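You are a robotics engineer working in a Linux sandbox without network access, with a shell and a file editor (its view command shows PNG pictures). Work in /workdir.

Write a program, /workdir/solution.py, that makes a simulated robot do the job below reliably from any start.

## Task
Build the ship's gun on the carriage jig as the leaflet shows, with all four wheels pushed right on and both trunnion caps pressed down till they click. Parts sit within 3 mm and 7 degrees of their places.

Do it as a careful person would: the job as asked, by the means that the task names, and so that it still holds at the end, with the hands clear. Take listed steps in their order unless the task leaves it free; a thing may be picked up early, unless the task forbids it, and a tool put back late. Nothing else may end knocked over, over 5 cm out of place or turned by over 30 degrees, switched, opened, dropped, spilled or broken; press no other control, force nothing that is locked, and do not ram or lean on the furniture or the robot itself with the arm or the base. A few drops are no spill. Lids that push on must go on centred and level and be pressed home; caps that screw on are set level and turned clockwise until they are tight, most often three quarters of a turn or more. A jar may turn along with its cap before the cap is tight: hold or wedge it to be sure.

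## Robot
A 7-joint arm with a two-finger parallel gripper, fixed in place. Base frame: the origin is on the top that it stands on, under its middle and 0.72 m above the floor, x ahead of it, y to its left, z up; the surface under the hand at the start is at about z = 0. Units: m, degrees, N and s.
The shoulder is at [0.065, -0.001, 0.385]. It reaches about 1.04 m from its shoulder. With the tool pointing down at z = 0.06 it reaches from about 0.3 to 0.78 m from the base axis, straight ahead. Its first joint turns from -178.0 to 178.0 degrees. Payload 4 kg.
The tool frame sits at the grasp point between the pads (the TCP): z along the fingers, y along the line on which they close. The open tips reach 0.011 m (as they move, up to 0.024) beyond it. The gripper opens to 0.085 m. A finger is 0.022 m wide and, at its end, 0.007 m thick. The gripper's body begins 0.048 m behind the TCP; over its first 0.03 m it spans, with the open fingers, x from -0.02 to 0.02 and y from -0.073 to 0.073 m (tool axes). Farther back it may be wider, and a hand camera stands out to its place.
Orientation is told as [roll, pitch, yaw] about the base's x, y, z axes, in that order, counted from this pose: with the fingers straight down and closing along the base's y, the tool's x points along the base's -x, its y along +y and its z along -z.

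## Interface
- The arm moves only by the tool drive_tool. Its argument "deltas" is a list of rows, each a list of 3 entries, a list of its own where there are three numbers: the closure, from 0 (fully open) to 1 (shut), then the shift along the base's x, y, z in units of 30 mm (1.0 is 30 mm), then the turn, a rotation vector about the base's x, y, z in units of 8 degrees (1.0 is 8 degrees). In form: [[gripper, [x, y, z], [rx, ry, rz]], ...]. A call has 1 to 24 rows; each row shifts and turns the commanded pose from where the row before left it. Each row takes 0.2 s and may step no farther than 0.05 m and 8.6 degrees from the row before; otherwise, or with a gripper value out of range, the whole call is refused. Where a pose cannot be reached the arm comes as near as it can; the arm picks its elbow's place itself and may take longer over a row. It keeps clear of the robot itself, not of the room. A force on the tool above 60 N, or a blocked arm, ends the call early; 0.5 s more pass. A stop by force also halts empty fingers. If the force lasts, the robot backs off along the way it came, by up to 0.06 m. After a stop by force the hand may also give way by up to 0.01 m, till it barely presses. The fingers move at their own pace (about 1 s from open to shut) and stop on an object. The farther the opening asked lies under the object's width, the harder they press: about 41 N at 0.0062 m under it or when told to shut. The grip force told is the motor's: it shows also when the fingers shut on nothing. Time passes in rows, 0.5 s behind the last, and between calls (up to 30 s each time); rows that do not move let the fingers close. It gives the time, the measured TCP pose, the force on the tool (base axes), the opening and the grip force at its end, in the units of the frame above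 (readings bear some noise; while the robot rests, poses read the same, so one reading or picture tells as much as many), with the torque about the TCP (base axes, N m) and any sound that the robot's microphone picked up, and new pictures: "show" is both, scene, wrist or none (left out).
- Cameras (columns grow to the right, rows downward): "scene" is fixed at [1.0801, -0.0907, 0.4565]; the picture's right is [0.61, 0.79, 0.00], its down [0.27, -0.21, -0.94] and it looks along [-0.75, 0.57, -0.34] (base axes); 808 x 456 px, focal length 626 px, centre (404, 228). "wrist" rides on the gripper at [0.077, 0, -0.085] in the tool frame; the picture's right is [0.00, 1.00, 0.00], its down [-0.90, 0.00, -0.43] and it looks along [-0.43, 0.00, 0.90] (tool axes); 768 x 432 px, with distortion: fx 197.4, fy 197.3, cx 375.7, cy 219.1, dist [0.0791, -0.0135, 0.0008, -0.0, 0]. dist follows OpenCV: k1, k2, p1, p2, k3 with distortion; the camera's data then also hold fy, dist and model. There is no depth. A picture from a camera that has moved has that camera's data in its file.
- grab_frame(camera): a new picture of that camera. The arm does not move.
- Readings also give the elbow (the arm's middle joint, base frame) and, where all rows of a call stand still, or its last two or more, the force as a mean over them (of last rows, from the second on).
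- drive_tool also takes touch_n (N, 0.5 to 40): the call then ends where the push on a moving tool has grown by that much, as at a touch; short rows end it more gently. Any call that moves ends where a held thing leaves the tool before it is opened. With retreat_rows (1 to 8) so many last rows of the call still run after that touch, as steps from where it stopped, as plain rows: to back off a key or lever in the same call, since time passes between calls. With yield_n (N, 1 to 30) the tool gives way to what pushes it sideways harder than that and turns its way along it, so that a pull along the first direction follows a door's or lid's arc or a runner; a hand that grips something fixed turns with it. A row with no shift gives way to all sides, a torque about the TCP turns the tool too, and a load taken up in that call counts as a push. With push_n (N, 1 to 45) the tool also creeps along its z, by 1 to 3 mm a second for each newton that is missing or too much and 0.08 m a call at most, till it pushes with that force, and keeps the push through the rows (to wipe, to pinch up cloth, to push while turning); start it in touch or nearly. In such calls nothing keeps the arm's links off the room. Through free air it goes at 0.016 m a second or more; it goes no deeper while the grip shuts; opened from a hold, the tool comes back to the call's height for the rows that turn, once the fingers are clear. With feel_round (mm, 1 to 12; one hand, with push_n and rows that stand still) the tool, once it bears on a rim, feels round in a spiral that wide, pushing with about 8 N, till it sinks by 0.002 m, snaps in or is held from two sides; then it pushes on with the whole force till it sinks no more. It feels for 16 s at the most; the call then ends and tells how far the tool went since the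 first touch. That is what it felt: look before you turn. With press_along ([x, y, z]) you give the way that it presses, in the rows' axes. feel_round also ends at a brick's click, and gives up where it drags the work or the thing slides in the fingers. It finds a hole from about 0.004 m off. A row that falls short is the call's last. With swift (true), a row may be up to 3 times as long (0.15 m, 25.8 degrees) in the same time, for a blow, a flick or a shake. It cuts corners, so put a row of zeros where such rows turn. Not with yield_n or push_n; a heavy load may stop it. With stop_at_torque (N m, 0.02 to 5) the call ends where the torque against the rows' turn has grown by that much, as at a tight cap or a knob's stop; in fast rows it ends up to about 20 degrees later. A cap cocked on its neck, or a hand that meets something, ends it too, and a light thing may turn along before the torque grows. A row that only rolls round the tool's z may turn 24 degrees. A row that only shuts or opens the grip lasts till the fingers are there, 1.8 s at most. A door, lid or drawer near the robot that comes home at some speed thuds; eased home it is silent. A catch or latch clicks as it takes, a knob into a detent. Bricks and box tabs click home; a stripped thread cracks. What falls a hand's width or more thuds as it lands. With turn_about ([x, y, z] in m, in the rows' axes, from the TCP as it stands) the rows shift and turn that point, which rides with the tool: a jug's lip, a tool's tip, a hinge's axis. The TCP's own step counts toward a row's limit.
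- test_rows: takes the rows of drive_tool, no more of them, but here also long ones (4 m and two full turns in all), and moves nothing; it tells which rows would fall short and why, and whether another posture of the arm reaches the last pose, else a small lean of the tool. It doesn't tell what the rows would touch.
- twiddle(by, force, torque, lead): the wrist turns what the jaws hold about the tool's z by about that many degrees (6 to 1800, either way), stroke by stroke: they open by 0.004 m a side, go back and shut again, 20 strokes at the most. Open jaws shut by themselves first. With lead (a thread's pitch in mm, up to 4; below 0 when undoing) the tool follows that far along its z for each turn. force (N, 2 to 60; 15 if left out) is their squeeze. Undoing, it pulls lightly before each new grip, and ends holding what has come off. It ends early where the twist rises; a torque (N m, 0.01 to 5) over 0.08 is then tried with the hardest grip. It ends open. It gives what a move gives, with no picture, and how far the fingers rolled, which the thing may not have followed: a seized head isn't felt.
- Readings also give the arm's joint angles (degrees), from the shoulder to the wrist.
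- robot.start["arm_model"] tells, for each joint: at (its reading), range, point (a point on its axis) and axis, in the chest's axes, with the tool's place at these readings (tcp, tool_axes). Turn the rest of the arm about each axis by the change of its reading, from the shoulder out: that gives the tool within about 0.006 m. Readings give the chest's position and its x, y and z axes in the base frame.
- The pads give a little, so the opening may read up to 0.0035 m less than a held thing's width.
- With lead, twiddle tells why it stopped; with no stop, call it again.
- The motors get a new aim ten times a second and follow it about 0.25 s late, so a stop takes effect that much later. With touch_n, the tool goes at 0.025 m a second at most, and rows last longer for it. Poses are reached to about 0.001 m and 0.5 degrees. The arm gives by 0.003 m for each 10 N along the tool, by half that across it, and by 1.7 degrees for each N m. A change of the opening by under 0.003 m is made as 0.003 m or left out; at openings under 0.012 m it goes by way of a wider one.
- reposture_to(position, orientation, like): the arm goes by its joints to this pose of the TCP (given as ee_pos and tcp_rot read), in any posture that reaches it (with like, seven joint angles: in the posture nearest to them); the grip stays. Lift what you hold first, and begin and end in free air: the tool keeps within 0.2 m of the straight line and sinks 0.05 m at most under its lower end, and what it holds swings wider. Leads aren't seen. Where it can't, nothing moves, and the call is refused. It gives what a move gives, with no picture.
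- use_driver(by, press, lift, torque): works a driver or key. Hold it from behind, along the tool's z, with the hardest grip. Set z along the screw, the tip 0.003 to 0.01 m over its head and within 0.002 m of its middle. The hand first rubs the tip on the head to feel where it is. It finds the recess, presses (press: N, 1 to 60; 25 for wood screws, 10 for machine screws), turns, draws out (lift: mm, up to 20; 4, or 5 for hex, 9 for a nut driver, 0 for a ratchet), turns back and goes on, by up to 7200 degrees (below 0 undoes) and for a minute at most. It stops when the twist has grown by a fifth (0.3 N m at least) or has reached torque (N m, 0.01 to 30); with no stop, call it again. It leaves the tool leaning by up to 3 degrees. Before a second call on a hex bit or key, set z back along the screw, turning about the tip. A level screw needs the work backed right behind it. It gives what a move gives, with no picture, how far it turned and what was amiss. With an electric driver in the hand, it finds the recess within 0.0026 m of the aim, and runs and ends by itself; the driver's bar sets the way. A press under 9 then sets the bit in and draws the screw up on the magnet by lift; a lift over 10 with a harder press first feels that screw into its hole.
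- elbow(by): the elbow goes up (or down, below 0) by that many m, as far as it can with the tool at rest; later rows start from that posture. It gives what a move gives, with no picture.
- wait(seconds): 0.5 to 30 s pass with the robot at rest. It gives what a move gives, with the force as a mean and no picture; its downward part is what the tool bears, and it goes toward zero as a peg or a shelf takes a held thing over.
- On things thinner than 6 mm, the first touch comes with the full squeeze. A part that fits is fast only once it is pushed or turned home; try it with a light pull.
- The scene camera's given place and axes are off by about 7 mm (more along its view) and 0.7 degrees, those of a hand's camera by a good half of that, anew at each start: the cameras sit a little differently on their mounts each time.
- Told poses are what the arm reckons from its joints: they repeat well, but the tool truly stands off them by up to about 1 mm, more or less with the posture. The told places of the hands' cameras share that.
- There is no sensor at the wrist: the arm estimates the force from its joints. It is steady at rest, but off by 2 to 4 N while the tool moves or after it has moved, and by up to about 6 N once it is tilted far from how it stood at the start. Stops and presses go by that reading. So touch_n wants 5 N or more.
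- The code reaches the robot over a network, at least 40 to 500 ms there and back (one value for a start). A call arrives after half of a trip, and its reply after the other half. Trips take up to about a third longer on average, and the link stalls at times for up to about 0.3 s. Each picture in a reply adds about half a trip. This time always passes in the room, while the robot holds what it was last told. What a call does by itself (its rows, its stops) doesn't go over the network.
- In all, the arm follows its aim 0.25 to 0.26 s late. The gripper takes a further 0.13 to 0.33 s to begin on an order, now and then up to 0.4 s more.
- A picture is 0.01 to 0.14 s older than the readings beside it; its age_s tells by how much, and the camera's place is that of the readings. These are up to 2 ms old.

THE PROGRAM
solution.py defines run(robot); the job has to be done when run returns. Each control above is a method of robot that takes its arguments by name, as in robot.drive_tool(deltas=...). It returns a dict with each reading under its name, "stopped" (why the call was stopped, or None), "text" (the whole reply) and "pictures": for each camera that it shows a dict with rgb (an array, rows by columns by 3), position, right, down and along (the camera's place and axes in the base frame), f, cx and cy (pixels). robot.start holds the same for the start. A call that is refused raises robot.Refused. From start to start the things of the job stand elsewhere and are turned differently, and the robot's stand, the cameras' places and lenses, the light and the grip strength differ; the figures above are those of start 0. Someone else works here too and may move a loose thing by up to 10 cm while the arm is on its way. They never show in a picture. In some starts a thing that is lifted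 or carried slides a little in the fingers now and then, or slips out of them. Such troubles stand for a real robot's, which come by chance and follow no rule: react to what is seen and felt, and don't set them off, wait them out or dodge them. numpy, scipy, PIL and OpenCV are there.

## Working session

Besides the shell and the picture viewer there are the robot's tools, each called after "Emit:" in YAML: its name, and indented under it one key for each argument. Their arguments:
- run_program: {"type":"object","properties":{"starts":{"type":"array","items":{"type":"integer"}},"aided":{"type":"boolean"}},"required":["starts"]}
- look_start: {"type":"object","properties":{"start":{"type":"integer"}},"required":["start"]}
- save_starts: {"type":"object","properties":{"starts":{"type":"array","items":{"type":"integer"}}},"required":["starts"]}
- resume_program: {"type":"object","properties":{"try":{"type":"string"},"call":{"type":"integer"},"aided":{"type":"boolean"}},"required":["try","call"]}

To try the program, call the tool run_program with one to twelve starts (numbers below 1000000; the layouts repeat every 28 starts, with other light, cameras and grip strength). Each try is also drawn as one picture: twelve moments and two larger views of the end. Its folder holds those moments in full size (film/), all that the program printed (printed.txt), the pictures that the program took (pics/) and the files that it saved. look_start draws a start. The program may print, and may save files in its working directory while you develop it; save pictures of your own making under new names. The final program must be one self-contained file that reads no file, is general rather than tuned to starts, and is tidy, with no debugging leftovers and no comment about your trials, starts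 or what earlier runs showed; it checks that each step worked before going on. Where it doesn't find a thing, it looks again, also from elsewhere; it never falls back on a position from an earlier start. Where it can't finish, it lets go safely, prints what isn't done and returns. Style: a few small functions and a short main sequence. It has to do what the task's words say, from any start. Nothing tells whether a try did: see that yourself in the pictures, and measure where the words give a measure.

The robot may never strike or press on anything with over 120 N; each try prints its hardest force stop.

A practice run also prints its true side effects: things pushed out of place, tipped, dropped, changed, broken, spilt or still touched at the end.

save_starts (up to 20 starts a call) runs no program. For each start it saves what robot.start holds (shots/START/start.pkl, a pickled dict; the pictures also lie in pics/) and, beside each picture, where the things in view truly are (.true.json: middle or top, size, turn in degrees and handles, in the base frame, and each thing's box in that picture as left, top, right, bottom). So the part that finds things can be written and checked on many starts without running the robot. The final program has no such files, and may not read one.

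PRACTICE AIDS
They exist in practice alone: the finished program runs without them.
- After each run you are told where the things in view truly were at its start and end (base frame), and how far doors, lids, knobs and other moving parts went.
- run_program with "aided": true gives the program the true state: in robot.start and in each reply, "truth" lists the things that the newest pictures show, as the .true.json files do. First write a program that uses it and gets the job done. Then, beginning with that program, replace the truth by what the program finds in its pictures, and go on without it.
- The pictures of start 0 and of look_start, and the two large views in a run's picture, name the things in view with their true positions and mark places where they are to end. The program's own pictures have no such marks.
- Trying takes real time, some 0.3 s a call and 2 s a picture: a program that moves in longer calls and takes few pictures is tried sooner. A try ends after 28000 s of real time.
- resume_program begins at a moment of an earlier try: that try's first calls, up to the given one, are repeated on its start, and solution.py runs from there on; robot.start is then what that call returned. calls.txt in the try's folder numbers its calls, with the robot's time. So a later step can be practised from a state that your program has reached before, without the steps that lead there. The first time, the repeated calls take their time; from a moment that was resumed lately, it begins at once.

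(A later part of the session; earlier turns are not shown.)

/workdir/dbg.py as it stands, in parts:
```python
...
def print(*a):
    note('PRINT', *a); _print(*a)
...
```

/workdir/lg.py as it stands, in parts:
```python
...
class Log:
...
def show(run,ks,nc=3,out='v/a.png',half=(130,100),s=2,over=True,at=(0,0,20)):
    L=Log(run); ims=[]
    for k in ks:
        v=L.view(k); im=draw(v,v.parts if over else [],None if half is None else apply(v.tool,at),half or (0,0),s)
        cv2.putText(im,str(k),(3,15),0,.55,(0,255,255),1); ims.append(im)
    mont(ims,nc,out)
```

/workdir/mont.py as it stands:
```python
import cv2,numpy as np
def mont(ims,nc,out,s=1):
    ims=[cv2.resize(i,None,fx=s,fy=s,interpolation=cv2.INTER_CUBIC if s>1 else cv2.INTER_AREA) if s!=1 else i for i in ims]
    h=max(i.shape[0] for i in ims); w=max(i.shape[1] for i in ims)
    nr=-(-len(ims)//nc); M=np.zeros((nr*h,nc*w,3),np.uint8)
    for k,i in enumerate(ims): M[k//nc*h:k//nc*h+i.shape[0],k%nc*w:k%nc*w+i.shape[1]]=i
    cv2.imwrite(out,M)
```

```bash
cd /workdir; cat src/e_bench.py; cat src/bb_kinds.py
```

```text
# ---------------------------------------------------------------- the bench

FOUND = 0.38


def room_shape(board):
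    """What stands around the work: table, board, leaflet, walls and the robot's own stand."""
    leaflet = [(x, y, z) for x in (-340, 340) for y, z in ((172, -9), (318, 262), (430, 262), (430, -9))]
    around = [corners(-900, 900, -900, 900, -300, -9), corners(-340, 340, -165, 165, -100, 0), leaflet,
              corners(590, 900, -900, 900, -9, 900), corners(-900, 900, 570, 900, -9, 900)]
    stand = [corners(-110, 122, -135, 222, 58, 100), corners(-105, 105, -105, 105, 0, 450),
             corners(-100, -30, 135, 205, 0, 900)]
    return Solids([apply(board, piece) for piece in around] + stand)


def resting(part, levels):
    """The part set flat in the nearest way, on the nearest of the levels."""
    up = part.pose[2, :3]
    rest = max((rest[2, :3] for rest in part.kind.rests), key=lambda rest: rest @ up)
    axis = np.cross(part.pose[:3, :3] @ rest, Z)
    tilt = turn(unit(axis), np.degrees(np.arctan2(norm(axis), rest @ up)))
    pose = shift(*part.middle) @ tilt @ shift(*-part.middle) @ part.pose
    drop = min(np.subtract(levels, apply(pose, part.kind.shape.hull)[:, 2].min()), key=abs)
    return Part(part.kind, shift(z=drop) @ pose)


def apart(a, b):
    """How far any point of a part is from its place in another pose of that part."""
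    hull = a.kind.shape.hull
    return norm(apply(nudge(difference(a.kind, a.pose, b.pose)), hull) - hull).max()


class Bench:
    """Keeps track of the board and the parts, and moves the hand about clear of them."""

    def __init__(self, robot):
        self.arm = Arm(robot)
        self.mount = self.camera_seat = self.mat = None
        self.board = self.room = None
        self.parts, self.held, self.clicked = [], None, set()

    # ---- what is known

    def of_kind(self, kind):
        return [part for part in self.parts if part.kind is kind]

    def others(self, *parts):
        return [Part(FIXTURES, self.board)] + [part for part in self.parts if part not in parts]

    @property
    def jig(self):
        return self.of_kind(JIGS)[0]

    def lacks(self, kind):
        return len(self.of_kind(kind)) < kind.count

    def in_seat(self, seat):
        return next((part for part in self.parts if part.seat is seat), None)

    def seats_to_do(self):
        return [seat for seat in SEATS
                if self.in_seat(seat) is None or (seat.kind is CAPS and seat not in self.clicked)]

    def area(self, kind):
        """The corners of the area in which a part of this kind may lie."""
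        x, y, z = (335, 160, 0) if kind is JIGS else (470, 207, -BOARD_THICKNESS)
        return apply(self.board, [(-x, -y, z), (x, -y, z), (x, y, z), (-x, y, z)])

    def floor(self, places):
        return BOARD_THICKNESS * (abs(apply(inv(self.board), places)[..., :2]) < BOARD_HALF).all(-1)

    def is_on_jig(self, part):
        return not self.lacks(JIGS) and (abs(apply(inv(self.jig.pose), part.middle)[:2]) < (85, 62)).all()

    def is_built_in(self, part):
        covers = self.of_kind(COVERED_BY.get(part.kind))
        return part.seat in self.clicked or bool(part.seat and any(cover.seat for cover in covers))

    def obstacles(self, *spared):
        return Cloud(np.vstack([apply(part.pose, part.kind.shape.hull) for part in self.others(*spared)]))

    def clearance(self, tool, solids, obstacles, enough=15):
        """How far solids that ride on the tool are from the room and from the obstacles."""
        room = self.room.distances(apply(tool, solids.points)).min()
        return room if room < 0 else min(room, solids.distance(obstacles, tool, enough))

    # ---- moving

    def load(self):
        """The solids that ride on the tool, and the obstacles that they have to keep clear of."""
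        hand = hand_shape(round(self.arm.gap))
        if not self.held:
            return hand, self.obstacles()
        part, grip = self.held
        box = corners(*np.c_[part.kind.shape.low, part.kind.shape.high].ravel())
        return Solids(hand.pieces + [apply(inv(grip.tool), box)]), self.obstacles(part)

    def way_to(self, goal):
        """A path up, across and down to a pose, as low as the things on the way allow, if any."""
        arm, load = self.arm, self.load()
        ends = [(end[:2, 3], self.clearance(end, *load) - 1.5) for end in (arm.aim, goal)]

        def is_clear(pose):
            wanted = min(14, *(room + 0.4 * norm(pose[:2, 3] - place) for place, room in ends))
            return arm.kinematics.within_reach(pose) and self.clearance(pose, *load) > wanted

        spin = arm.spin_to(goal)
        for height in min(arm.aim[2, 3], goal[2, 3]) + np.array([0, 15, 30, 50, 75, 100, 140, 200]):
            up, over = (arm.kinematics.drawn_in(shift(z=max(0, height - end[2, 3])) @ end)
                        for end in (arm.aim, goal))
            legs = [(arm.aim, up, 0), (up, over, spin), (over, goal, 0)]
            if all(is_clear(pose) for a, b, spun in legs for pose in arm.route(a, b, 12, spun)):
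                routes = [arm.route(a, b, 30, spun) for a, b, spun in legs]
                return [pose for route in routes for pose in route + route[-1:]] or [goal]
        return None

    def travel(self, goal):
        path = self.way_to(goal)
        if path is None:
            raise Mishap("there is no clear way")
        if not self.arm.follow(path):
            self.check_hold()
            raise Mishap("the arm was stopped on its way")

    def check_hold(self):
        if self.held:
            part, grip = self.held
            part.pose = self.arm.pose @ inv(grip.tool)
            if self.arm.gap < grip.width - 5:
                self.held = None
                self.parts.remove(part)
                self.arm.open_to(min(self.arm.gap + 12, grip.width + 6))
                raise Mishap(f"the {part.kind.name} slipped out of the fingers")

    def usable(self, poses):
        """Those of the poses that are in easy reach and well clear of everything."""
        load = self.load()
        return (pose for pose in poses
                if self.clearance(pose, *load) > 15 and self.arm.kinematics.strain(pose) < 1.5)

    # ---- looking

    def snap(self):
        """A new view. Once the camera is calibrated, it also tells where the hand truly is."""
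        view = View(self.arm.picture(), self.arm.told, self.arm.gap)
        if self.mat is None:
            view.mask_hand()
        else:
            self.prepare(view)
            self.arm.correct(view.tool)
        return view

    def prepare(self, view):
        view.camera, view.tool = view.told @ self.camera_seat, view.told @ inv(self.mount)
        view.mask_hand()
        view.camera = register(view, self.board, self.mat)
        view.tool = view.camera @ inv(self.mount @ self.camera_seat)
        classify(view, self.mat)

    def visit(self, choices):
        """A view from the first pose of each choice that can be got to."""
        views = []
        for poses in choices:
            pose = next(filter(self.way_to, self.usable(poses)), None)
            if pose is not None:
                self.travel(pose)
                views.append(self.snap())
        return views

    def look_at(self, place, spin=None, height=55):
        """Views of a place from close by, one from each side."""
        spin = lean_and_spin(self.arm.aim)[1] if spin is None else spin
        outward = np.cross(unit(place * [1, 1, 0] - 60 * X), Z)
        stands = [shift(*place + (height + rise) * Z) @ turn(outward, lean) @ turn(Z, spin + extra)
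                  for rise in (0, 40, 90) for lean in (0, 15, -15, 30, -30)
                  for extra in (0, 30, -30, 60, -60, 90, -90, 180)]
        return self.visit([stand @ shift(30, side) @ DOWN for stand in stands] for side in (-45, 45))

    def look_round(self, place):
        """Views of a place from close by, with the hand turned across the jig both ways."""
        yaw = heading(self.jig.pose[:3, 0])
        return [view for side in (-90, 90) for view in self.look_at(place, yaw + side)]

    def find_bench(self):
        """Finds the board, in the scene camera's picture or else by looking round."""
        arm = self.arm
        arm.move(shift(z=max(0, 340 - arm.aim[2, 3])) @ arm.aim)
        board = find_board(View(arm.picture("scene")))
        for _ in range(4):
            if board is not None:
                over = (board @ shift(0, -20, 320) @ turn(Z, spin) @ shift(30) @ DOWN for spin in (-90, 90))
                arm.swing(min(over, key=arm.kinematics.strain))
            view = self.snap()
            seen = find_board(view)
            if seen is not None and board is not None and norm((seen - board)[:3, 3]) < 120:
                self.board, self.room = seen, room_shape(seen)
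                return view
            board = seen
            if seen is None:
                arm.swing(shift(*arm.aim[:3, 3]) @ turn(Z, heading(arm.aim[:3, 0]) + 270) @ DOWN)
        raise Unfinished("the board was not found")

    def overview(self, height=150, along=0):
        """Views of the whole board, with the hand turned and leaning in several ways."""
        stops = [(-190, -90, 0), (0, -90, 20), (190, -90, 0), (190, 90, 0), (0, 90, -20), (-190, 90, 0),
                 (0, 0, 15), (0, 180, 15), (0, 0, -15), (0, 180, -15)]
        poses = [next(self.usable(
            self.board @ shift((x + along) * share, -30, height) @ turn(Z, spin + extra)
            @ shift(30) @ turn(Y, lean) @ DOWN
            for share in (1, 0.75, 0.5) for extra in (0, 30, -30)), None) for x, spin, lean in stops]
        poses = sorted((pose for pose in poses if pose is not None), key=self.arm.kinematics.winding)
        return self.visit([pose] for pose in poses)

    def survey(self):
        """Finds the board, calibrates the hand's camera on it, and finds the parts."""
        views = [self.find_bench(), *self.overview()]
        self.camera_seat, self.board, error = calibrate(views, self.board, mat_tint(views, self.board))
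        if error > 0.5:
            raise Unfinished("the camera could not be calibrated on the board")
        self.room, self.mat = room_shape(self.board), mat_tint(views, self.board)
        self.mount = find_mount(views)
        for view in views:
            self.prepare(view)
        self.search(views)
        if any(map(self.lacks, KINDS)):
            self.take_stock()

    def search(self, views):
        """Adds those of the missing parts that the views show, in their seats or loose."""
        for kind in KINDS:
            tried = []
            while self.lacks(kind) and (self.find_seated(kind, views) or self.find_loose(kind, views, tried)):
                pass

    def find_seated(self, kind, views):
        for seat in SEATS:
            if seat.kind is kind and self.in_seat(seat) is None and not self.lacks(JIGS):
                part = Part(kind, self.jig.pose @ seat.pose, seat)
                if in_sight(part, views, self.others()) and self.sits(part, views, FOUND):
                    self.parts.append(part)
                    return True
        return False

    def find_loose(self, kind, views, tried):
        others, area = self.others(), self.area(kind)
        for place in patches(views, kind, others, area):
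            if all(norm(place - old) > 4 for old in tried):
                tried.append(place)
                if self.adopt(identify(kind, place, self.floor(place), views, others, area), views):
                    return True
        return False

    def hunt(self, kind, views):
        """Looks closely at patches of a missing part's colour, in case it has come to lie askew."""
        others, area = self.others(), self.area(kind)
        for place in patches(views, kind, others, area, range(5, 110, 9))[:3]:
            close = self.look_round(place + 15 * Z)
            found = [finder(kind, place, self.floor(place), close + views, others, area)
                     for finder in (identify, identify_tumbled)]
            note("  hunt", kind.name, place, [round(float(score), 2) for _, score in found])
            if self.adopt(max(found, key=lambda pair: pair[1]), close + views):
                return

    def adopt(self, found, views):
        """Adds a part that has been found, if the views bear it out."""
        part, score = found
        if score < FOUND or any(norm(part.middle - other.middle) < 9 for other in self.parts):
            return False
        if part.kind is JIGS and part.pose[:3, 0] @ self.board[:3, 0] < 0:
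            part.pose = part.pose @ FLIP
        self.parts.append(self.refine(part, best_views(views, part.middle, 4), self.others())[0])
        return True

    def take_stock(self):
        """Checks where everything is, and looks for what is missing, from nearer if need be."""
        for height, shifts in ((150, (0,)), (100, (-70, 70)), (170, (-120, 120))):
            views = [view for along in shifts for view in self.overview(height, along)]
            if not self.lacks(JIGS):
                self.locate_jig(best_views(views, self.jig.middle, 5))
            for part in [part for kind in KINDS[:0:-1] for part in self.of_kind(kind)]:
                if not self.is_built_in(part) and in_sight(part, views, self.others(part)):
                    self.recheck(part, views)
            self.search(views)
            if any(map(self.lacks, KINDS)) and not self.lacks(JIGS):
                views += self.look_round(self.jig.middle + 60 * Z)
                self.search(views)
                for kind in filter(self.lacks, KINDS):
                    self.hunt(kind, views)
            if not any(map(self.lacks, KINDS)):
                return

    def refine(self, part, views, others):
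        """A copy of a loose part, fitted to the views, and its support.

        It lies flat unless it rolls, or there is something for it to lean on.
        """
        free, score = refit(part, views, others)
        hull = apply(free.pose, part.kind.shape.hull)
        around = cKDTree(np.vstack([apply(other.pose, other.kind.shape.hull) for other in others]))
        floors = set(self.floor(hull))
        propped = len(floors) > 1 or around.query(hull)[0].min() < 4
        raised = BOARD_THICKNESS + (JIG_BASE if self.is_on_jig(free) else CAP_POSTS)
        flat = resting(free, [*floors, raised] if propped else [*floors])
        if part.kind is not BARRELS and (apart(flat, free) < 6 or not propped):
            flat, flat_score = refit(flat, views, others, (4, 4, 0.01, 0.01, 0.01, 5), reaches=(4, 3, 2))
            if flat_score > (0.75 if propped else 0.45) * score:
                return flat, max(score, flat_score)
        return free, score

    def sits(self, part, views, least=FOUND / 3):
        """Whether the views bear out that a part is in its seat, rather than close by or gone."""
        others = self.others(part)
        views = sorted(views, key=lambda view: -visible_skin(view, part, others)[1]
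                       / norm(view.camera[:3, 3] - part.middle))[:4]
        seated = support(part, views, others)
        seen, score = refit(part, views, others, (2, 2, 2, 3, 3, 3))
        note("  check", part.seat.name, difference(part.kind, part.pose, seen.pose), "apart", apart(part, seen), "seated", seated, "free", score)
        slack = 4 if part.kind is CAPS or self.is_built_in(part) else 2.5
        return score > least and (apart(part, seen) < slack or seated > 0.7 * score)

    def recheck(self, part, views, afresh=False):
        """Fits a part to new views. Returns whether it is still there; if not, it is forgotten."""
        if part.seat and self.sits(part, views):
            return True
        others, views = self.others(part), best_views(views, part.middle, 4)
        seen, score = self.refine(part, views, others)
        if afresh:
            rival, _ = identify(part.kind, part.middle, self.floor(part.middle), views, others, self.area(part.kind))
            if rival:
                rival = self.refine(rival, views, others)
                if merit(rival) > 1.08 * merit((seen, score)):
                    note("  rival", apart(rival[0], seen), score, rival[1])
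                    seen, score = rival
        part.pose, part.seat = seen.pose, None
        if score < FOUND:
            note("  lost", part.kind.name, score)
            self.parts.remove(part)
        return score >= FOUND

    def fit_jig(self, views, spared=None, start=SAME):
        """The motion that fits the jig, and all that sits on it, to the views, and its support."""
        group = [self.jig] + [part for part in self.parts if part.seat and part is not spared]
        others = self.others(*group)
        motion = fit(moved(group, start), views, others, (4, 4, 0.02, 0.01, 0.01, 3)) @ start
        return motion, group_support(moved(group, motion), views, others)

    def jig_stays(self, view):
        """Whether a view shows the jig where it is thought to be."""
        motion, score = self.fit_jig([view])
        change = offset(self.jig.pose, motion @ self.jig.pose)
        note("  stays", change[[0, 1, 5]], score)
        return score > 0.15 and norm(change[:3]) < 1.3 and norm(change[3:]) < 1.2

    def locate_jig(self, views, spared=None):
        """Finds the jig, with all that sits on it, in new views."""
        group = [self.jig] + [part for part in self.parts if part.seat]
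        fits = [self.fit_jig(views, spared)]
        if fits[0][1] < FOUND and views:
            fits += [self.fit_jig(views, spared, start) for start in sweep(group, views)]
        motion, score = max(fits, key=lambda found: found[1])
        note("  jig", offset(self.jig.pose, motion @ self.jig.pose)[[0, 1, 5]], score, len(fits))
        if score < 0.2:
            raise Mishap("the jig is not where it was")
        for part in group:
            part.pose = motion @ part.pose


# ---------------------------------------------------------------- kinds of parts

@dataclass(eq=False)
class Grip:
    """The tool's pose in a part's frame. Only a firm grip will do for fitting the part."""
    tool: np.ndarray
    width: float
    cost: float
    firm: bool


def grips(width, frames, pitches, depths, sides=(0,), firm=True):
    """Grips that close along the frames' y axes, with the tips a depth past their origins."""
    return [Grip(frame @ turn(Y, pitch) @ DOWN @ shift(side, 0, depth - tip(width)) @ flip, width,
                 0.3 * rank + 3 * (depths[0] - depth) / (abs(depths[0]) + 2) + abs(side) / 8, firm)
            for rank, frame in enumerate(frames) for pitch in pitches for depth in depths
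            for side in sides for flip in (SAME, FLIP)]


@dataclass(eq=False)
class Kind:
    """A sort of part.

    Rests are the ways in which it can lie, upright first. Twins are the turns that leave it
    the same. Entry is how far it slides into its seat.
    """
    name: str
    count: int
    shape: Shape
    colour: str
    rests: tuple = ()
    twins: tuple = ()
    entry: float = 0
    grips: tuple = ()

    def __post_init__(self):
        self.grips = [grip for grip in self.grips
                      if hand_shape(round(grip.width + 6)).distances(self.shape.hull, grip.tool).min() > 0.5]


@dataclass(eq=False)
class Seat:
    """A part's pose in the jig's frame, and the way from there to where it is offered up."""
    name: str
    kind: Kind
    pose: np.ndarray
    way: np.ndarray


@dataclass(eq=False)
class Part:
    """A part on the bench. It has a seat once it is fitted."""
    kind: Kind
    pose: np.ndarray
    seat: Seat = None

    @property
    def middle(self):
        return apply(self.pose, self.kind.shape.middle)


def turns(axis, *angles):
    return tuple(turn(axis, angle) for angle in angles)


SAME, FLIP, ACROSS = turns(Z, 0, 180, 90)
UPRIGHT = (0, 8, -8, 15, -15, 23, -23, 30, -30, 45, -45)
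CORNERWISE = (35, -35, 45, -45, 55, -55, 135, -135)

AXLES = Kind(
    "axletree", 2, AXLE, "wood", turns(Y, 0, 90, -90, 180), (SAME, FLIP), 10,
    grips(14, [shift(z=20) @ ACROSS], UPRIGHT, (8.2, 6.5, 5, 3.5))
    + grips(60, [shift(z=10)], CORNERWISE, (-6,), firm=False)
    + grips(17, [shift(z=11.5) @ turn(Y, a) @ ACROSS for a in (90, -90)], UPRIGHT, (4, 1), firm=False)
    + grips(14, [shift(z=8) @ turn(X, 180) @ ACROSS], UPRIGHT, (2,), firm=False))
CHEEKS = Kind(
    "cheek", 2, CHEEK, "red", turns(Y, 0, 90) + turns(X, 90, -90), (SAME,), 10,
    grips(9, [shift(x, 0, 39) for x in (14, 22, 30)], UPRIGHT, (20, 16, 12, 8))
    + grips(47, [shift(15, 0, 23.5) @ side @ shift(z=-3.2) for side in turns(X, 90, -90)],
            (-35, -45, -55), (0,), (11, -11), firm=False))
WHEELS = Kind(
    "wheel", 4, WHEEL, "wood", turns(X, 0, 90, -90),
    tuple(flip @ roll for flip in (SAME, FLIP) for roll in turns(Y, *range(0, 360, 15))), 15,
    grips(31, [ACROSS], (0, 10, 20, 30, 45), (7, 4.5), (0, 3, -3, 6, -6))
    + grips(31, [ACROSS], (45, 55, 35), (2.5, 1), (7.5, -7.5), firm=False)
    + grips(31, [ACROSS], (90, 75, 60), (3, 0), firm=False)
    + grips(10, [SAME], (0,), (0, -7), firm=False))
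QUOINS = Kind(
    "quoin", 1, QUOIN, "yellow", turns(X, 0, 90, -90, 180) + turns(Y, 157.4, 90), (SAME,), 18,
    grips(22, [shift(x, 0, 23) for x in (-11, -13)], UPRIGHT, (10, 8, 6, 4))
    + grips(22, [shift(z=11)], range(-135, 181, 45), (2, -2), firm=False)
    + grips(50, [shift(-5, 0, z) @ ACROSS for z in (10, 14)], CORNERWISE, (0, -2), firm=False))
BARRELS = Kind(
    "barrel", 1, BARREL, "black", turns(Y, 1.5), (SAME,), 15,
    grips(26.5, [shift(x) @ roll for x in (-59.5, -66) for roll in turns(X, 0, 10, -10, 20, -20)],
          UPRIGHT, (8, 6, 4))
    + grips(25, [shift(x) @ roll for roll in turns(X, 0, 20, -20) for x in (-25, -33, -41, 22)],
            UPRIGHT, (6,), firm=False))
CAPS = Kind(
    "trunnion cap", 2, CAP, "yellow", turns(X, 0, 90, -90) + turns(Y, 163, -163), (SAME, FLIP), 6,
    grips(34, [shift(z=5) @ ACROSS], (0,), (3.9,), (0, 3, -3, 5, -5))
    + grips(9, [shift(z=5)], UPRIGHT, (3.9, 1, -1), firm=False)
    + grips(34, [shift(z=2.5) @ ACROSS], CORNERWISE, (1, -0.5), (0, 8, -8), firm=False))
JIGS = Kind("jig", 1, JIG, "pale", (SAME,), (SAME, FLIP))
FIXTURES = Kind("holders", 1, HOLDERS, "pale")
KINDS = JIGS, CHEEKS, BARRELS, QUOINS, CAPS, AXLES, WHEELS
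COVERED_BY = {AXLES: CHEEKS, CHEEKS: BARRELS, QUOINS: BARRELS, BARRELS: CAPS}

# The leaflet's order. The jig's x runs towards the muzzle.
SEATS = (
    Seat("front axletree", AXLES, shift(44, 0, 25), Z),
    Seat("rear axletree", AXLES, shift(-44, 0, 25), Z),
    Seat("left cheek", CHEEKS, shift(-1, 20, 35), Z),
    Seat("right cheek", CHEEKS, shift(-1, -20, 35), Z),
    Seat("front right wheel", WHEELS, shift(44, -35, 35), -Y),
    Seat("rear right wheel", WHEELS, shift(-44, -35, 35), -Y),
    Seat("front left wheel", WHEELS, shift(44, 35, 35), Y),
    Seat("rear left wheel", WHEELS, shift(-44, 35, 35), Y),
    Seat("quoin", QUOINS, shift(-44, 0, 40), Z),
    Seat("barrel", BARRELS, shift(36, 0, 78), Z),
    Seat("left trunnion cap", CAPS, shift(36, 20, 82), Z),
    Seat("right trunnion cap", CAPS, shift(36, -20, 82), Z))
```

```bash
cd /workdir; cat src/f_plan.py; cat lg.py; cat dbg.py; grep -v "seated 0.00" runs/025_start14/x_notes.txt | grep -n -i "cap" | head -20 | cut -c1-220
```

```text
# ---------------------------------------------------------------- choosing a grip

APPROACH = 32


@dataclass(eq=False)
class Plan:
    """A grip, the twin of the part that it takes, the way out, the pose to put it in, and the openings."""
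    cost: float
    grip: Grip
    twin: np.ndarray
    out: np.ndarray
    goal: np.ndarray
    open_before: float
    open_after: float


def lean_cost(pose):
    return (np.degrees(np.arccos(np.clip(-pose[..., 2, 2], -1, 1))) / 18) ** 2


def pose_cost(bench, part, pose, grip, way, obstacles):
    """The cost of gripping a part at a pose, and the opening to use there.

    The open hand comes or goes along its fingers; with the part it goes or comes by the way.
    """
    def least_room(gap, tools):
        room = 3.0
        for tool in tools:
            if room > 0.9:
                room = min(room, bench.clearance(tool, hand_shape(round(gap)), obstacles, room))
        return room

    tool, kinematics = pose @ grip.tool, bench.arm.kinematics
    along_fingers = [tool @ shift(z=-APPROACH * t) for t in (0, 0.4, 1)]
    along_way = [shift(*way * t) @ tool for t in (0, 0.4, 1)]
    if all(map(kinematics.within_reach, along_fingers + along_way)):
        shut = least_room(grip.width, along_way)
        for spare in (14, 9, 6) if shut > 0.9 else ():
            room = min(shut, least_room(grip.width + spare, along_fingers))
            if room > min(shut - 0.3, 0.3 + spare / 9):
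                strain = max(map(kinematics.strain, (tool, along_fingers[-1], along_way[-1])))
                return 0.6 * (3 - room) + (14 - spare) / 8 + strain, grip.width + spare
    return np.inf, 0


def cheapest(bench, part, poses, grip, way, obstacles, limit):
    """Of the poses of a part, the one at which a grip costs least: cost, index and opening."""
    leans, best = lean_cost(poses @ grip.tool), (np.inf, None, 0)
    for index in np.argsort(leans):
        if leans[index] >= min(limit, best[0] - 0.2, 11):
            break
        cost, gap = pose_cost(bench, part, poses[index], grip, way, obstacles)
        if cost + leans[index] < best[0]:
            best = cost + leans[index], index, gap
    return best


def is_blocked(bench, part, way):
    """Whether a part, shifted along a way, would run into another."""
    shape = part.kind.shape
    core = apply(part.pose, shape.skin - 2.2 * shape.skin_normals)[:1500]
    others = cKDTree(np.vstack([apply(other.pose, other.kind.shape.hull) for other in bench.others(part)[1:]]))
    hits = [(others.query(core + way * t, distance_upper_bound=1)[0] < 1).sum() for t in np.linspace(0, 1, 9)]
    return max(hits) > 2 * hits[0] + 3


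def way_out(bench, part):
    """How to take a part from where it is: off its stub, upwards, or out from under another."""
    x, y, z = apply(inv(bench.jig.pose), part.middle)
    if part.kind is WHEELS and np.hypot(abs(x) - 44, z - 35) < 3.5 and 30 < abs(y) < 50:
        return bench.jig.pose[:3, 1] * (np.sign(y) * 60 - y)
    ways = [20 * Z] + [20 * turn(Z, yaw)[:3, 0] + rise * Z for rise in (20, 4) for yaw in range(0, 360, 30)]
    return next((way for way in ways if not is_blocked(bench, part, way)), None)


def plan_move(bench, part, goals, way, firm):
    """The best way to take a part to one of the goals, coming in by the way; None if there is none."""
    kind, obstacles, out, best = part.kind, bench.obstacles(part), way_out(bench, part), None
    if out is None:
        return None
    starts, goals = part.pose @ np.array(kind.twins), np.array(goals)
    options = [(grip.cost, lean_cost(starts @ grip.tool).min(), lean_cost(goals @ grip.tool).min(), grip)
               for grip in kind.grips if grip.firm or not firm]
    for cost, start_lean, goal_lean, grip in sorted(options, key=lambda option: sum(option[:3])):
        limit = (best.cost - 0.25 if best else 30) - cost
        if start_lean + goal_lean >= limit:
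            break
        putting, goal, after = cheapest(bench, part, goals, grip, way, obstacles, limit - start_lean)
        taking, twin, before = cheapest(bench, part, starts, grip, out, obstacles, limit - putting)
        if taking + putting < limit:
            best = Plan(cost + taking + putting, grip, kind.twins[twin], out, goals[goal], before, after)
    return best


def free_spot(bench, part):
    """A clear place on the board, in easy reach and not far from the jig."""
    obstacles = bench.obstacles(part).samples[:, :2]
    spots = apply(bench.board, [(x, y, 0) for x in range(-240, 241, 20) for y in range(-110, 111, 20)])
    return max(spots, key=lambda spot: min(norm(obstacles - spot[:2]).min() - part.kind.shape.radius, 45)
               - abs(norm(spot[:2] - [60, 0]) - 500) / 8 - norm(spot - part.middle) / 30)


def resting_places(bench, part):
    """For each way of lying, upright first, the part's poses on a free spot."""
    spot = free_spot(bench, part)
    return [np.array([lying_at(part.kind, rest, yaw, spot, BOARD_THICKNESS) for yaw in range(0, 360, 30)])
            for rest in part.kind.rests]


def plan_regrip(bench, part):
    """A move to a free spot, from where the part is easier to take: upright if that can be."""
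    plans = (plan_move(bench, part, goals, 20 * Z, firm=False) for goals in resting_places(bench, part))
    return next(filter(None, plans), None)


def plan_release(bench):
    """A pose on a free spot in which the held part can be put down, and the opening to use."""
    part, grip = bench.held
    for goals in resting_places(bench, part):
        _, index, gap = cheapest(bench, part, goals, grip, 20 * Z, bench.obstacles(part), np.inf)
        if index is not None:
            return goals[index], gap
    return lying_at(part.kind, part.pose, 0, free_spot(bench, part), BOARD_THICKNESS), grip.width + 12


def plan_drag(bench, part):
    """A pose of the shut fingers on top of a part, and a level shift that draws it into the open."""
    hull, obstacles = apply(part.pose, part.kind.shape.hull), bench.obstacles(part)
    around, hand, kinematics = cKDTree(obstacles.points), hand_shape(0), bench.arm.kinematics

    def openness(way):
        beyond = (abs(apply(inv(bench.board), part.middle + way)[:2]) - BOARD_HALF + 30).clip(0)
        return sum(np.sort(around.query(hull + way * t)[0])[:80].mean().clip(0, 25) for t in (0.3, 1)) - beyond.sum()

    ways = sorted((40 * turn(Z, yaw)[:3, 0] for yaw in range(0, 360, 20)), key=openness, reverse=True)
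    for way in (way for way in ways[:6] if not is_blocked(bench, part, way)):
        for ahead, lean, spin in itertools.product((0, 4, 8, 11), (0, 15, 30), (0, 180, 90, -90)):
            place = part.middle[:2] + unit(way)[:2] * ahead
            top = hull[norm(hull[:, :2] - place) < 12, 2].max(initial=0)
            tool = (shift(*place, top) @ turn(Z, heading(way)) @ turn(Y, lean) @ turn(Z, spin)
                    @ DOWN @ shift(z=-tip(0)))
            poses = [shift(z=25) @ tool] + [shift(*way * t - Z) @ tool for t in np.linspace(0, 1, 6)]
            if (all(bench.clearance(pose, hand, obstacles) > 1.5 for pose in poses)
                    and max(kinematics.strain(poses[1]), kinematics.strain(poses[-1])) < 3):
                return tool, way
    return None
from lib import *
import lib,pickle,glob,sys
from mont import mont
lib.note=lambda *a:None
KN={k.name:k for k in KINDS}
class Log:
    def __init__(s,run):
        s.dir='runs/'+run
        d=pickle.load(open(s.dir+'/x_log.pkl','rb')); s.__dict__.update(d)
    def raw(s,k):
        h=s.shots[k]; p=dict(h['pic']); p['rgb']=cv2.imdecode(p['rgb'],1); return View(p,h['tool'],h['gap'])
    def view(s,k,raw=False):
        h=s.shots[k]; p=dict(h['pic']); p['rgb']=cv2.imdecode(p['rgb'],1)
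        v=View(p,h['tool'],h['gap'])
        v.mask_hand(); s.camera_seat=s.seat
        if not hasattr(s,'mount'): s.mount=find_mount([s.raw(j) for j in range(11)])
        if s.mat is not None and not raw: Bench.prepare(s,v)
        v.parts=[Part(KN[n],P,SEATS[st] if isinstance(st,int) else None) for n,P,st in h['parts']]; v.held=h['held']; v.truth=h['truth']
        if v.held: v.parts[v.held[0]].pose=v.tool@inv(v.held[1])
        return v
def draw(v,parts,c=None,half=(70,70),s=3,gamma=0.7):
    im=v.rgb.clip(0,255).astype(np.uint8)[...,::-1]; half=np.array(half)
    if c is None: o=np.zeros(2,int)
    else:
        u=v.project(c).round().astype(int).clip(0,[767,431]); o=u-half
        im=np.pad(im,((300,300),(300,300),(0,0)))[o[1]+300:o[1]+300+2*half[1],o[0]+300:o[0]+300+2*half[0]]
    im=cv2.resize(im,None,fx=s,fy=s,interpolation=cv2.INTER_CUBIC)
    im=(255*(im/255.)**gamma).astype(np.uint8)
    for p in parts:
        _,px,n,out=visible_edges(v,p,[q for q in parts if q is not p])
        for q,oo in zip(((px-o+0.5)*s-0.5).round().astype(int),out):
            if 0<=q[0]<im.shape[1] and 0<=q[1]<im.shape[0]: im[q[1],q[0]]=(0,255,0) if oo else (255,255,0)
    return im
def show(run,ks,nc=3,out='v/a.png',half=(130,100),s=2,over=True,at=(0,0,20)):
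    L=Log(run); ims=[]
    for k in ks:
        v=L.view(k); im=draw(v,v.parts if over else [],None if half is None else apply(v.tool,at),half or (0,0),s)
        cv2.putText(im,str(k),(3,15),0,.55,(0,255,255),1); ims.append(im)
    mont(ims,nc,out)


import pickle, time, traceback
T0 = time.time(); SHOTS = []
QUIET = []
def note(*a):
    if a[0] is None: QUIET.append((NC[0], *a[1:])); return
    def f(x):
        if isinstance(x, np.ndarray): return np.array2string(x.round(1), precision=1, suppress_small=True, separator=' ', floatmode='fixed')
        if isinstance(x, (float, np.floating)): return f'{x:.2f}'
        return str(x)
    _print(f'{NC[0]:3d} p{len(SHOTS):<3d}', *map(f, a), file=NOTES, flush=True)
NOTES = open('x_notes.txt', 'w'); _print = print
def print(*a):
    note('PRINT', *a); _print(*a)
NC = [0]; BENCH = []
MODEL = {'at': [77.67, 34.57, -8.74, 83.05, 5.56, 62.68, 92.55], 'range': [[-175.0, 175.0], [-126.0, 126.0], [-175.0, 175.0], [2.0, 145.0], [-175.0, 175.0], [-117.0, 117.0], [-175.0, 175.0]], 'point': [[0.06, 0.0, -0.1283], [0.0653, -0.0011, 0.0], [0.097, 0.1141, 0.1733], [0.1161, 0.2313, 0.347], [0.1181, 0.4171, 0.2523], [0.1221, 0.5112, 0.2039], [0.122, 0.5116, 0.0365]], 'axis': [[0.0, 0.0, 1.0], [-0.9769, 0.2135, 0.0], [-0.1212, -0.5543, -0.8234], [-0.9923, 0.0888, 0.0862], [-0.0398, -0.8886, 0.457], [-0.999, 0.0448, 0.0001], [0.0, -0.0022, 1.0]], 'slides': [False, False, False, False, False, False, False], 'tcp': [0.122, 0.5119, -0.1056], 'tool_axes': [[-1.0, 0.0003, 0.0], [0.0003, 1.0, 0.0022], [0.0, 0.0022, -1.0]]}
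class Spy:
    def __init__(s, r): s.r = r; s.start = {'arm_model': MODEL, **r.start}; s.Refused = r.Refused
    def __getattr__(s, n):
        def call(**k):
            out = getattr(s.r, n)(**k); NC[0] += 1
            if out.get('stopped') and 'as much as was asked' not in str(out.get('stopped')) or 'out of reach' in out['text']: note('!!', out['ee_pos'], out['contact_force'], str(out.get('stopped'))[:70], *([out['joint angles'], out['text'].split('out of reach')[1][30:130]] if 'out of reach' in out['text'] else []))
            if 'joint angles' in out: note(None, 'joints', out['joint angles'], out['ee_pos'], out['contact_force'], out['finger_gap'])
            if 'heard' in out['text']: note('HEARD', repr(out.get('heard')))
            return out
        return call
_snap = Bench.snap
def snap(self):
    BENCH[:] = [self]
    r = self.arm.robot.grab_frame(camera='wrist'); p = r['pictures']['wrist']
    self.arm.picture = lambda camera='wrist': p
    v = _snap(self); del self.arm.picture
    q = dict(p); q['rgb'] = cv2.imencode('.png', p['rgb'])[1]
    SHOTS.append(dict(pic=q, tool=self.arm.told, gap=v.gap, truth=r.get('truth'), call=NC[0], held=self.held and (self.parts.index(self.held[0]), self.held[1].tool.copy(), self.held[1].width),
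                      parts=[(x.kind.name, x.pose.copy(), x.seat and SEATS.index(x.seat)) for x in self.parts]))
    return v
Bench.snap = snap
def in_hand(view, part, seen):
    R = view.tool[:3, :3].T
    return np.r_[R @ (seen.middle - part.middle), R @ rotation_vector(seen.pose @ inv(part.pose))]
TRUE_NAMES = {'axletree': 'axletree', 'cheek': 'carriage cheek', 'wheel': 'carriage wheel', 'quoin': 'quoin', 'barrel': 'gun barrel', 'trunnion cap': 'trunnion cap'}
def true_in_hand(view, part):
    T = SHOTS[-1]['truth']; B = BENCH[0].board
    T = T['things'] if isinstance(T, dict) else T
    T = [t for t in T or [] if t['name'] == TRUE_NAMES[part.kind.name]]
    if not T: return None
    c = B[:3, 3].copy(); yaw = round(heading(B[:3, 0]) / 45) * 45
    c[:2] = {135: (523, -43), 45: (488, 78)}.get(yaw, np.round(c[:2] / 10) * 10)
    M = B @ inv(shift(*c) @ turn(Z, yaw))
    t = min(T, key=lambda t: norm(np.array(t['centre']) * 1000 - part.middle))
    return np.r_[view.tool[:3, :3].T @ (apply(M, np.array(t['centre']) * 1000) - part.middle), t['tilt'] - np.degrees(np.arccos(min(1, part.pose[2, 2])))]
_search = Bench.search
def search(self, views):
    if not self.parts and self.arm.robot.start['time'] > 60:
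        j = Part(JIGS, self.board @ shift(0, 35)); self.parts.append(refit(j, best_views(views, j.middle, 5), [], (9, 9, .01, .01, .01, 5), reaches=(9, 6, 3, 2))[0])
    _search(self, views)
Bench.search = search
_fb = find_board; RESUMED = []
def find_board(view):
    b = _fb(view)
    if b is not None and RESUMED and abs(wrap(heading(b[:3, 0]) - RESUMED[0])) > 90: b = b @ FLIP
    return b
_run = run
def run(robot):
    if robot.start['time'] > 60: RESUMED.append(globals().get('RESUME_YAW', 100))
    try:
        _run(Spy(robot))
    except Exception:
        print(traceback.format_exc()[-1200:])
    b = BENCH[0]
    if b.of_kind(JIGS): pickle.dump(b.jig.pose, open('x_jig.pkl', 'wb'))
    pickle.dump(dict(shots=SHOTS, quiet=QUIET, seat=b.camera_seat, mount=b.mount, board=b.board, mat=b.mat), open('x_log.pkl', 'wb'))
    print('real', round(time.time() - T0), 'cpu', round(time.process_time()), 'calls', NC[0], 'pics', len(SHOTS))
1: 24 p11  ['jig', 'cheek', 'cheek', 'barrel', 'quoin', 'trunnion cap', 'trunnion cap', 'axletree', 'axletree', 'wheel', 'wheel', 'wheel', 'wheel']
102:302 p95  plan left trunnion cap 3.19 [  0.0  -5.0 -23.8   0.0   0.0 -90.0] 48 48
103:313 p99  picked trunnion cap [-0.3 -1.0 -0.6 -0.1 -0.1  0.4] 33.90 32.60
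111:326 p103   check left trunnion cap [ 0.1  0.3  1.7 -0.1  0.0 -0.3] apart 1.78 seated 0.36 free 0.43
116:333 p104 regrip trunnion cap 2.88 [ -3.2   0.0 -27.7   0.0   8.0   0.0] 23 23
117:344 p108 picked trunnion cap [-0.0 -0.3  0.2 -0.4 -0.3  0.0] 8.80 32.60
119:354 p111 plan right trunnion cap 2.91 [  0.0  -5.0 -23.8   0.0   0.0 -90.0] 48 48
120:365 p115 picked trunnion cap [ 0.1 -0.8 -0.4 -0.3  0.0  0.0] 33.90 33.00
140:397 p123   check right trunnion cap [ 2.1 -1.7  1.2  9.1  1.4 -0.8] apart 4.44 seated 0.12 free 0.65
141:397 p123 PRINT the right trunnion cap is not in its place
147:418 p133 ['jig', 'cheek*', 'cheek*', 'barrel*', 'quoin*', 'trunnion cap', 'trunnion cap*', 'axletree*', 'axletree*', 'wheel*', 'wheel*', 'wheel*', 'wheel*']
148:418 p133 plan right trunnion cap 2.96 [  0.0  -5.0 -23.8   0.0   0.0 -90.0] 48 48
149:430 p137 picked trunnion cap [ 0.1  0.1 -0.2  0.0 -0.3  0.3] 33.90 32.60
157:446 p141   check right trunnion cap [-0.4 -2.4  0.5 10.1 -0.1  0.4] apart 4.32 seated 0.15 free 0.74
158:446 p141 PRINT the right trunnion cap is not in its place
164:467 p151 ['jig', 'cheek*', 'cheek*', 'barrel*', 'quoin*', 'trunnion cap', 'trunnion cap*', 'axletree*', 'axletree*', 'wheel*', 'wheel*', 'wheel*', 'wheel*']
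165:467 p151 regrip trunnion cap 7.34 [ -0.0  22.4  -8.4  42.9 -42.9  82.4] 48 48
166:479 p154 PRINT the fingers missed the trunnion cap
172:501 p164 ['jig', 'cheek*', 'cheek*', 'barrel*', 'quoin*', 'trunnion cap', 'trunnion cap*', 'axletree*', 'axletree*', 'wheel*', 'wheel*', 'wheel*', 'wheel*']
173:501 p164 regrip trunnion cap 7.56 [ -0.0  22.4  -8.4  42.9 -42.9  82.4] 48 48
```

```bash
cd /workdir; export OMP_NUM_THREADS=1 OPENBLAS_NUM_THREADS=1; python3 - <<'E'
from lg import *
show('025_start14',[120,121,122,139,140,141],nc=3,half=(130,100),s=2,over=False,at=(0,0,45))
L=Log('025_start14')
for k in (116,120,121,122,132,136,137,138,139,140,150,153,163,167,168,170,173):
    T=L.shots[k]['truth']; T=T['things'] if isinstance(T,dict) else T
    print(k,[(t['name'][:9],np.round(np.array(t['centre'])*1000,1).tolist(),round(t['tilt'],1)) for t in T if t['name'] in('trunnion cap',)], [(np.round(np.array(t['centre'])*1000,1).tolist(),round(t['tilt'],1)) for t in T if t['name'] in('carriage cheek','gun barrel')])
E
```

```text
116 [('trunnion ', [235.0, 436.0, 96.0], 0), ('trunnion ', [275.0, 435.0, 106.0], 0)] [([275.0, 399.0, 71.0], 0), ([235.0, 399.0, 71.0], 0), ([256.0, 429.0, 87.0], 0)]
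120 [('trunnion ', [235.0, 436.0, 96.0], 0), ('trunnion ', [275.0, 437.0, 106.0], 0)] [([276.0, 399.0, 71.0], 0), ([235.0, 399.0, 71.0], 0), ([256.0, 430.0, 87.0], 0)]
121 [('trunnion ', [234.0, 436.0, 96.0], 1), ('trunnion ', [277.0, 439.0, 97.0], 3)] [([276.0, 401.0, 73.0], 3), ([235.0, 399.0, 71.0], 1), ([255.0, 430.0, 87.0], 2)]
122 [('trunnion ', [234.0, 436.0, 96.0], 1), ('trunnion ', [277.0, 439.0, 97.0], 3)] [([276.0, 401.0, 73.0], 3), ([235.0, 399.0, 71.0], 1), ([255.0, 430.0, 87.0], 2)]
132 [('trunnion ', [234.0, 436.0, 96.0], 1), ('trunnion ', [277.0, 439.0, 97.0], 3)] [([276.0, 401.0, 73.0], 3), ([235.0, 399.0, 71.0], 1), ([255.0, 430.0, 87.0], 2)]
136 [('trunnion ', [234.0, 436.0, 96.0], 1), ('trunnion ', [277.0, 438.0, 97.0], 3)] [([276.0, 400.0, 73.0], 3), ([235.0, 399.0, 71.0], 1), ([255.0, 430.0, 87.0], 2)]
137 [('trunnion ', [231.0, 434.0, 111.0], 11), ('trunnion ', [274.0, 436.0, 120.0], 2)] [([276.0, 399.0, 95.0], 2), ([234.0, 399.0, 83.0], 11), ([252.0, 429.0, 106.0], 17)]
138 [('trunnion ', [228.0, 436.0, 99.0], 15), ('trunnion ', [274.0, 436.0, 106.0], 1)] [([275.0, 399.0, 81.0], 1), ([232.0, 399.0, 74.0], 15), ([251.0, 429.0, 93.0], 11)]
139 [('trunnion ', [239.0, 435.0, 101.0], 1), ('trunnion ', [279.0, 436.0, 96.0], 5)] [([277.0, 399.0, 71.0], 5), ([237.0, 399.0, 75.0], 1), ([260.0, 429.0, 89.0], 8)]
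140 [('trunnion ', [239.0, 435.0, 101.0], 1), ('trunnion ', [279.0, 436.0, 96.0], 5)] [([277.0, 399.0, 71.0], 5), ([237.0, 399.0, 75.0], 1), ([260.0, 429.0, 89.0], 8)]
150 [('trunnion ', [239.0, 435.0, 101.0], 1), ('trunnion ', [279.0, 436.0, 96.0], 5)] [([277.0, 399.0, 71.0], 5), ([237.0, 399.0, 75.0], 1), ([260.0, 429.0, 89.0], 8)]
153 [('trunnion ', [239.0, 435.0, 101.0], 1), ('trunnion ', [279.0, 436.0, 96.0], 5)] [([277.0, 399.0, 71.0], 5), ([237.0, 399.0, 75.0], 1), ([260.0, 429.0, 89.0], 8)]
163 [('trunnion ', [240.0, 435.0, 101.0], 3), ('trunnion ', [280.0, 436.0, 96.0], 6)] [([277.0, 399.0, 71.0], 6), ([238.0, 399.0, 74.0], 3), ([261.0, 429.0, 89.0], 8)]
167 [('trunnion ', [240.0, 435.0, 101.0], 3), ('trunnion ', [280.0, 435.0, 96.0], 6)] [([277.0, 398.0, 71.0], 6), ([238.0, 399.0, 74.0], 3), ([261.0, 429.0, 89.0], 8)]
168 [('trunnion ', [168.0, 437.0, 14.0], 90), ('trunnion ', [382.0, 382.0, 33.0], 68)] [([425.0, 385.0, 23.0], 68), ([171.0, 392.0, 14.0], 90), ([330.0, 400.0, 27.0], 140)]
170 [('trunnion ', [168.0, 437.0, 14.0], 90), ('trunnion ', [383.0, 382.0, 14.0], 90)] [([428.0, 385.0, 14.0], 90), ([171.0, 392.0, 14.0], 90), ([330.0, 400.0, 27.0], 140)]
173 [('trunnion ', [168.0, 437.0, 14.0], 90), ('trunnion ', [383.0, 382.0, 14.0], 90)] [([428.0, 385.0, 14.0], 90), ([171.0, 392.0, 14.0], 90), ([330.0, 400.0, 27.0], 140)]
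```

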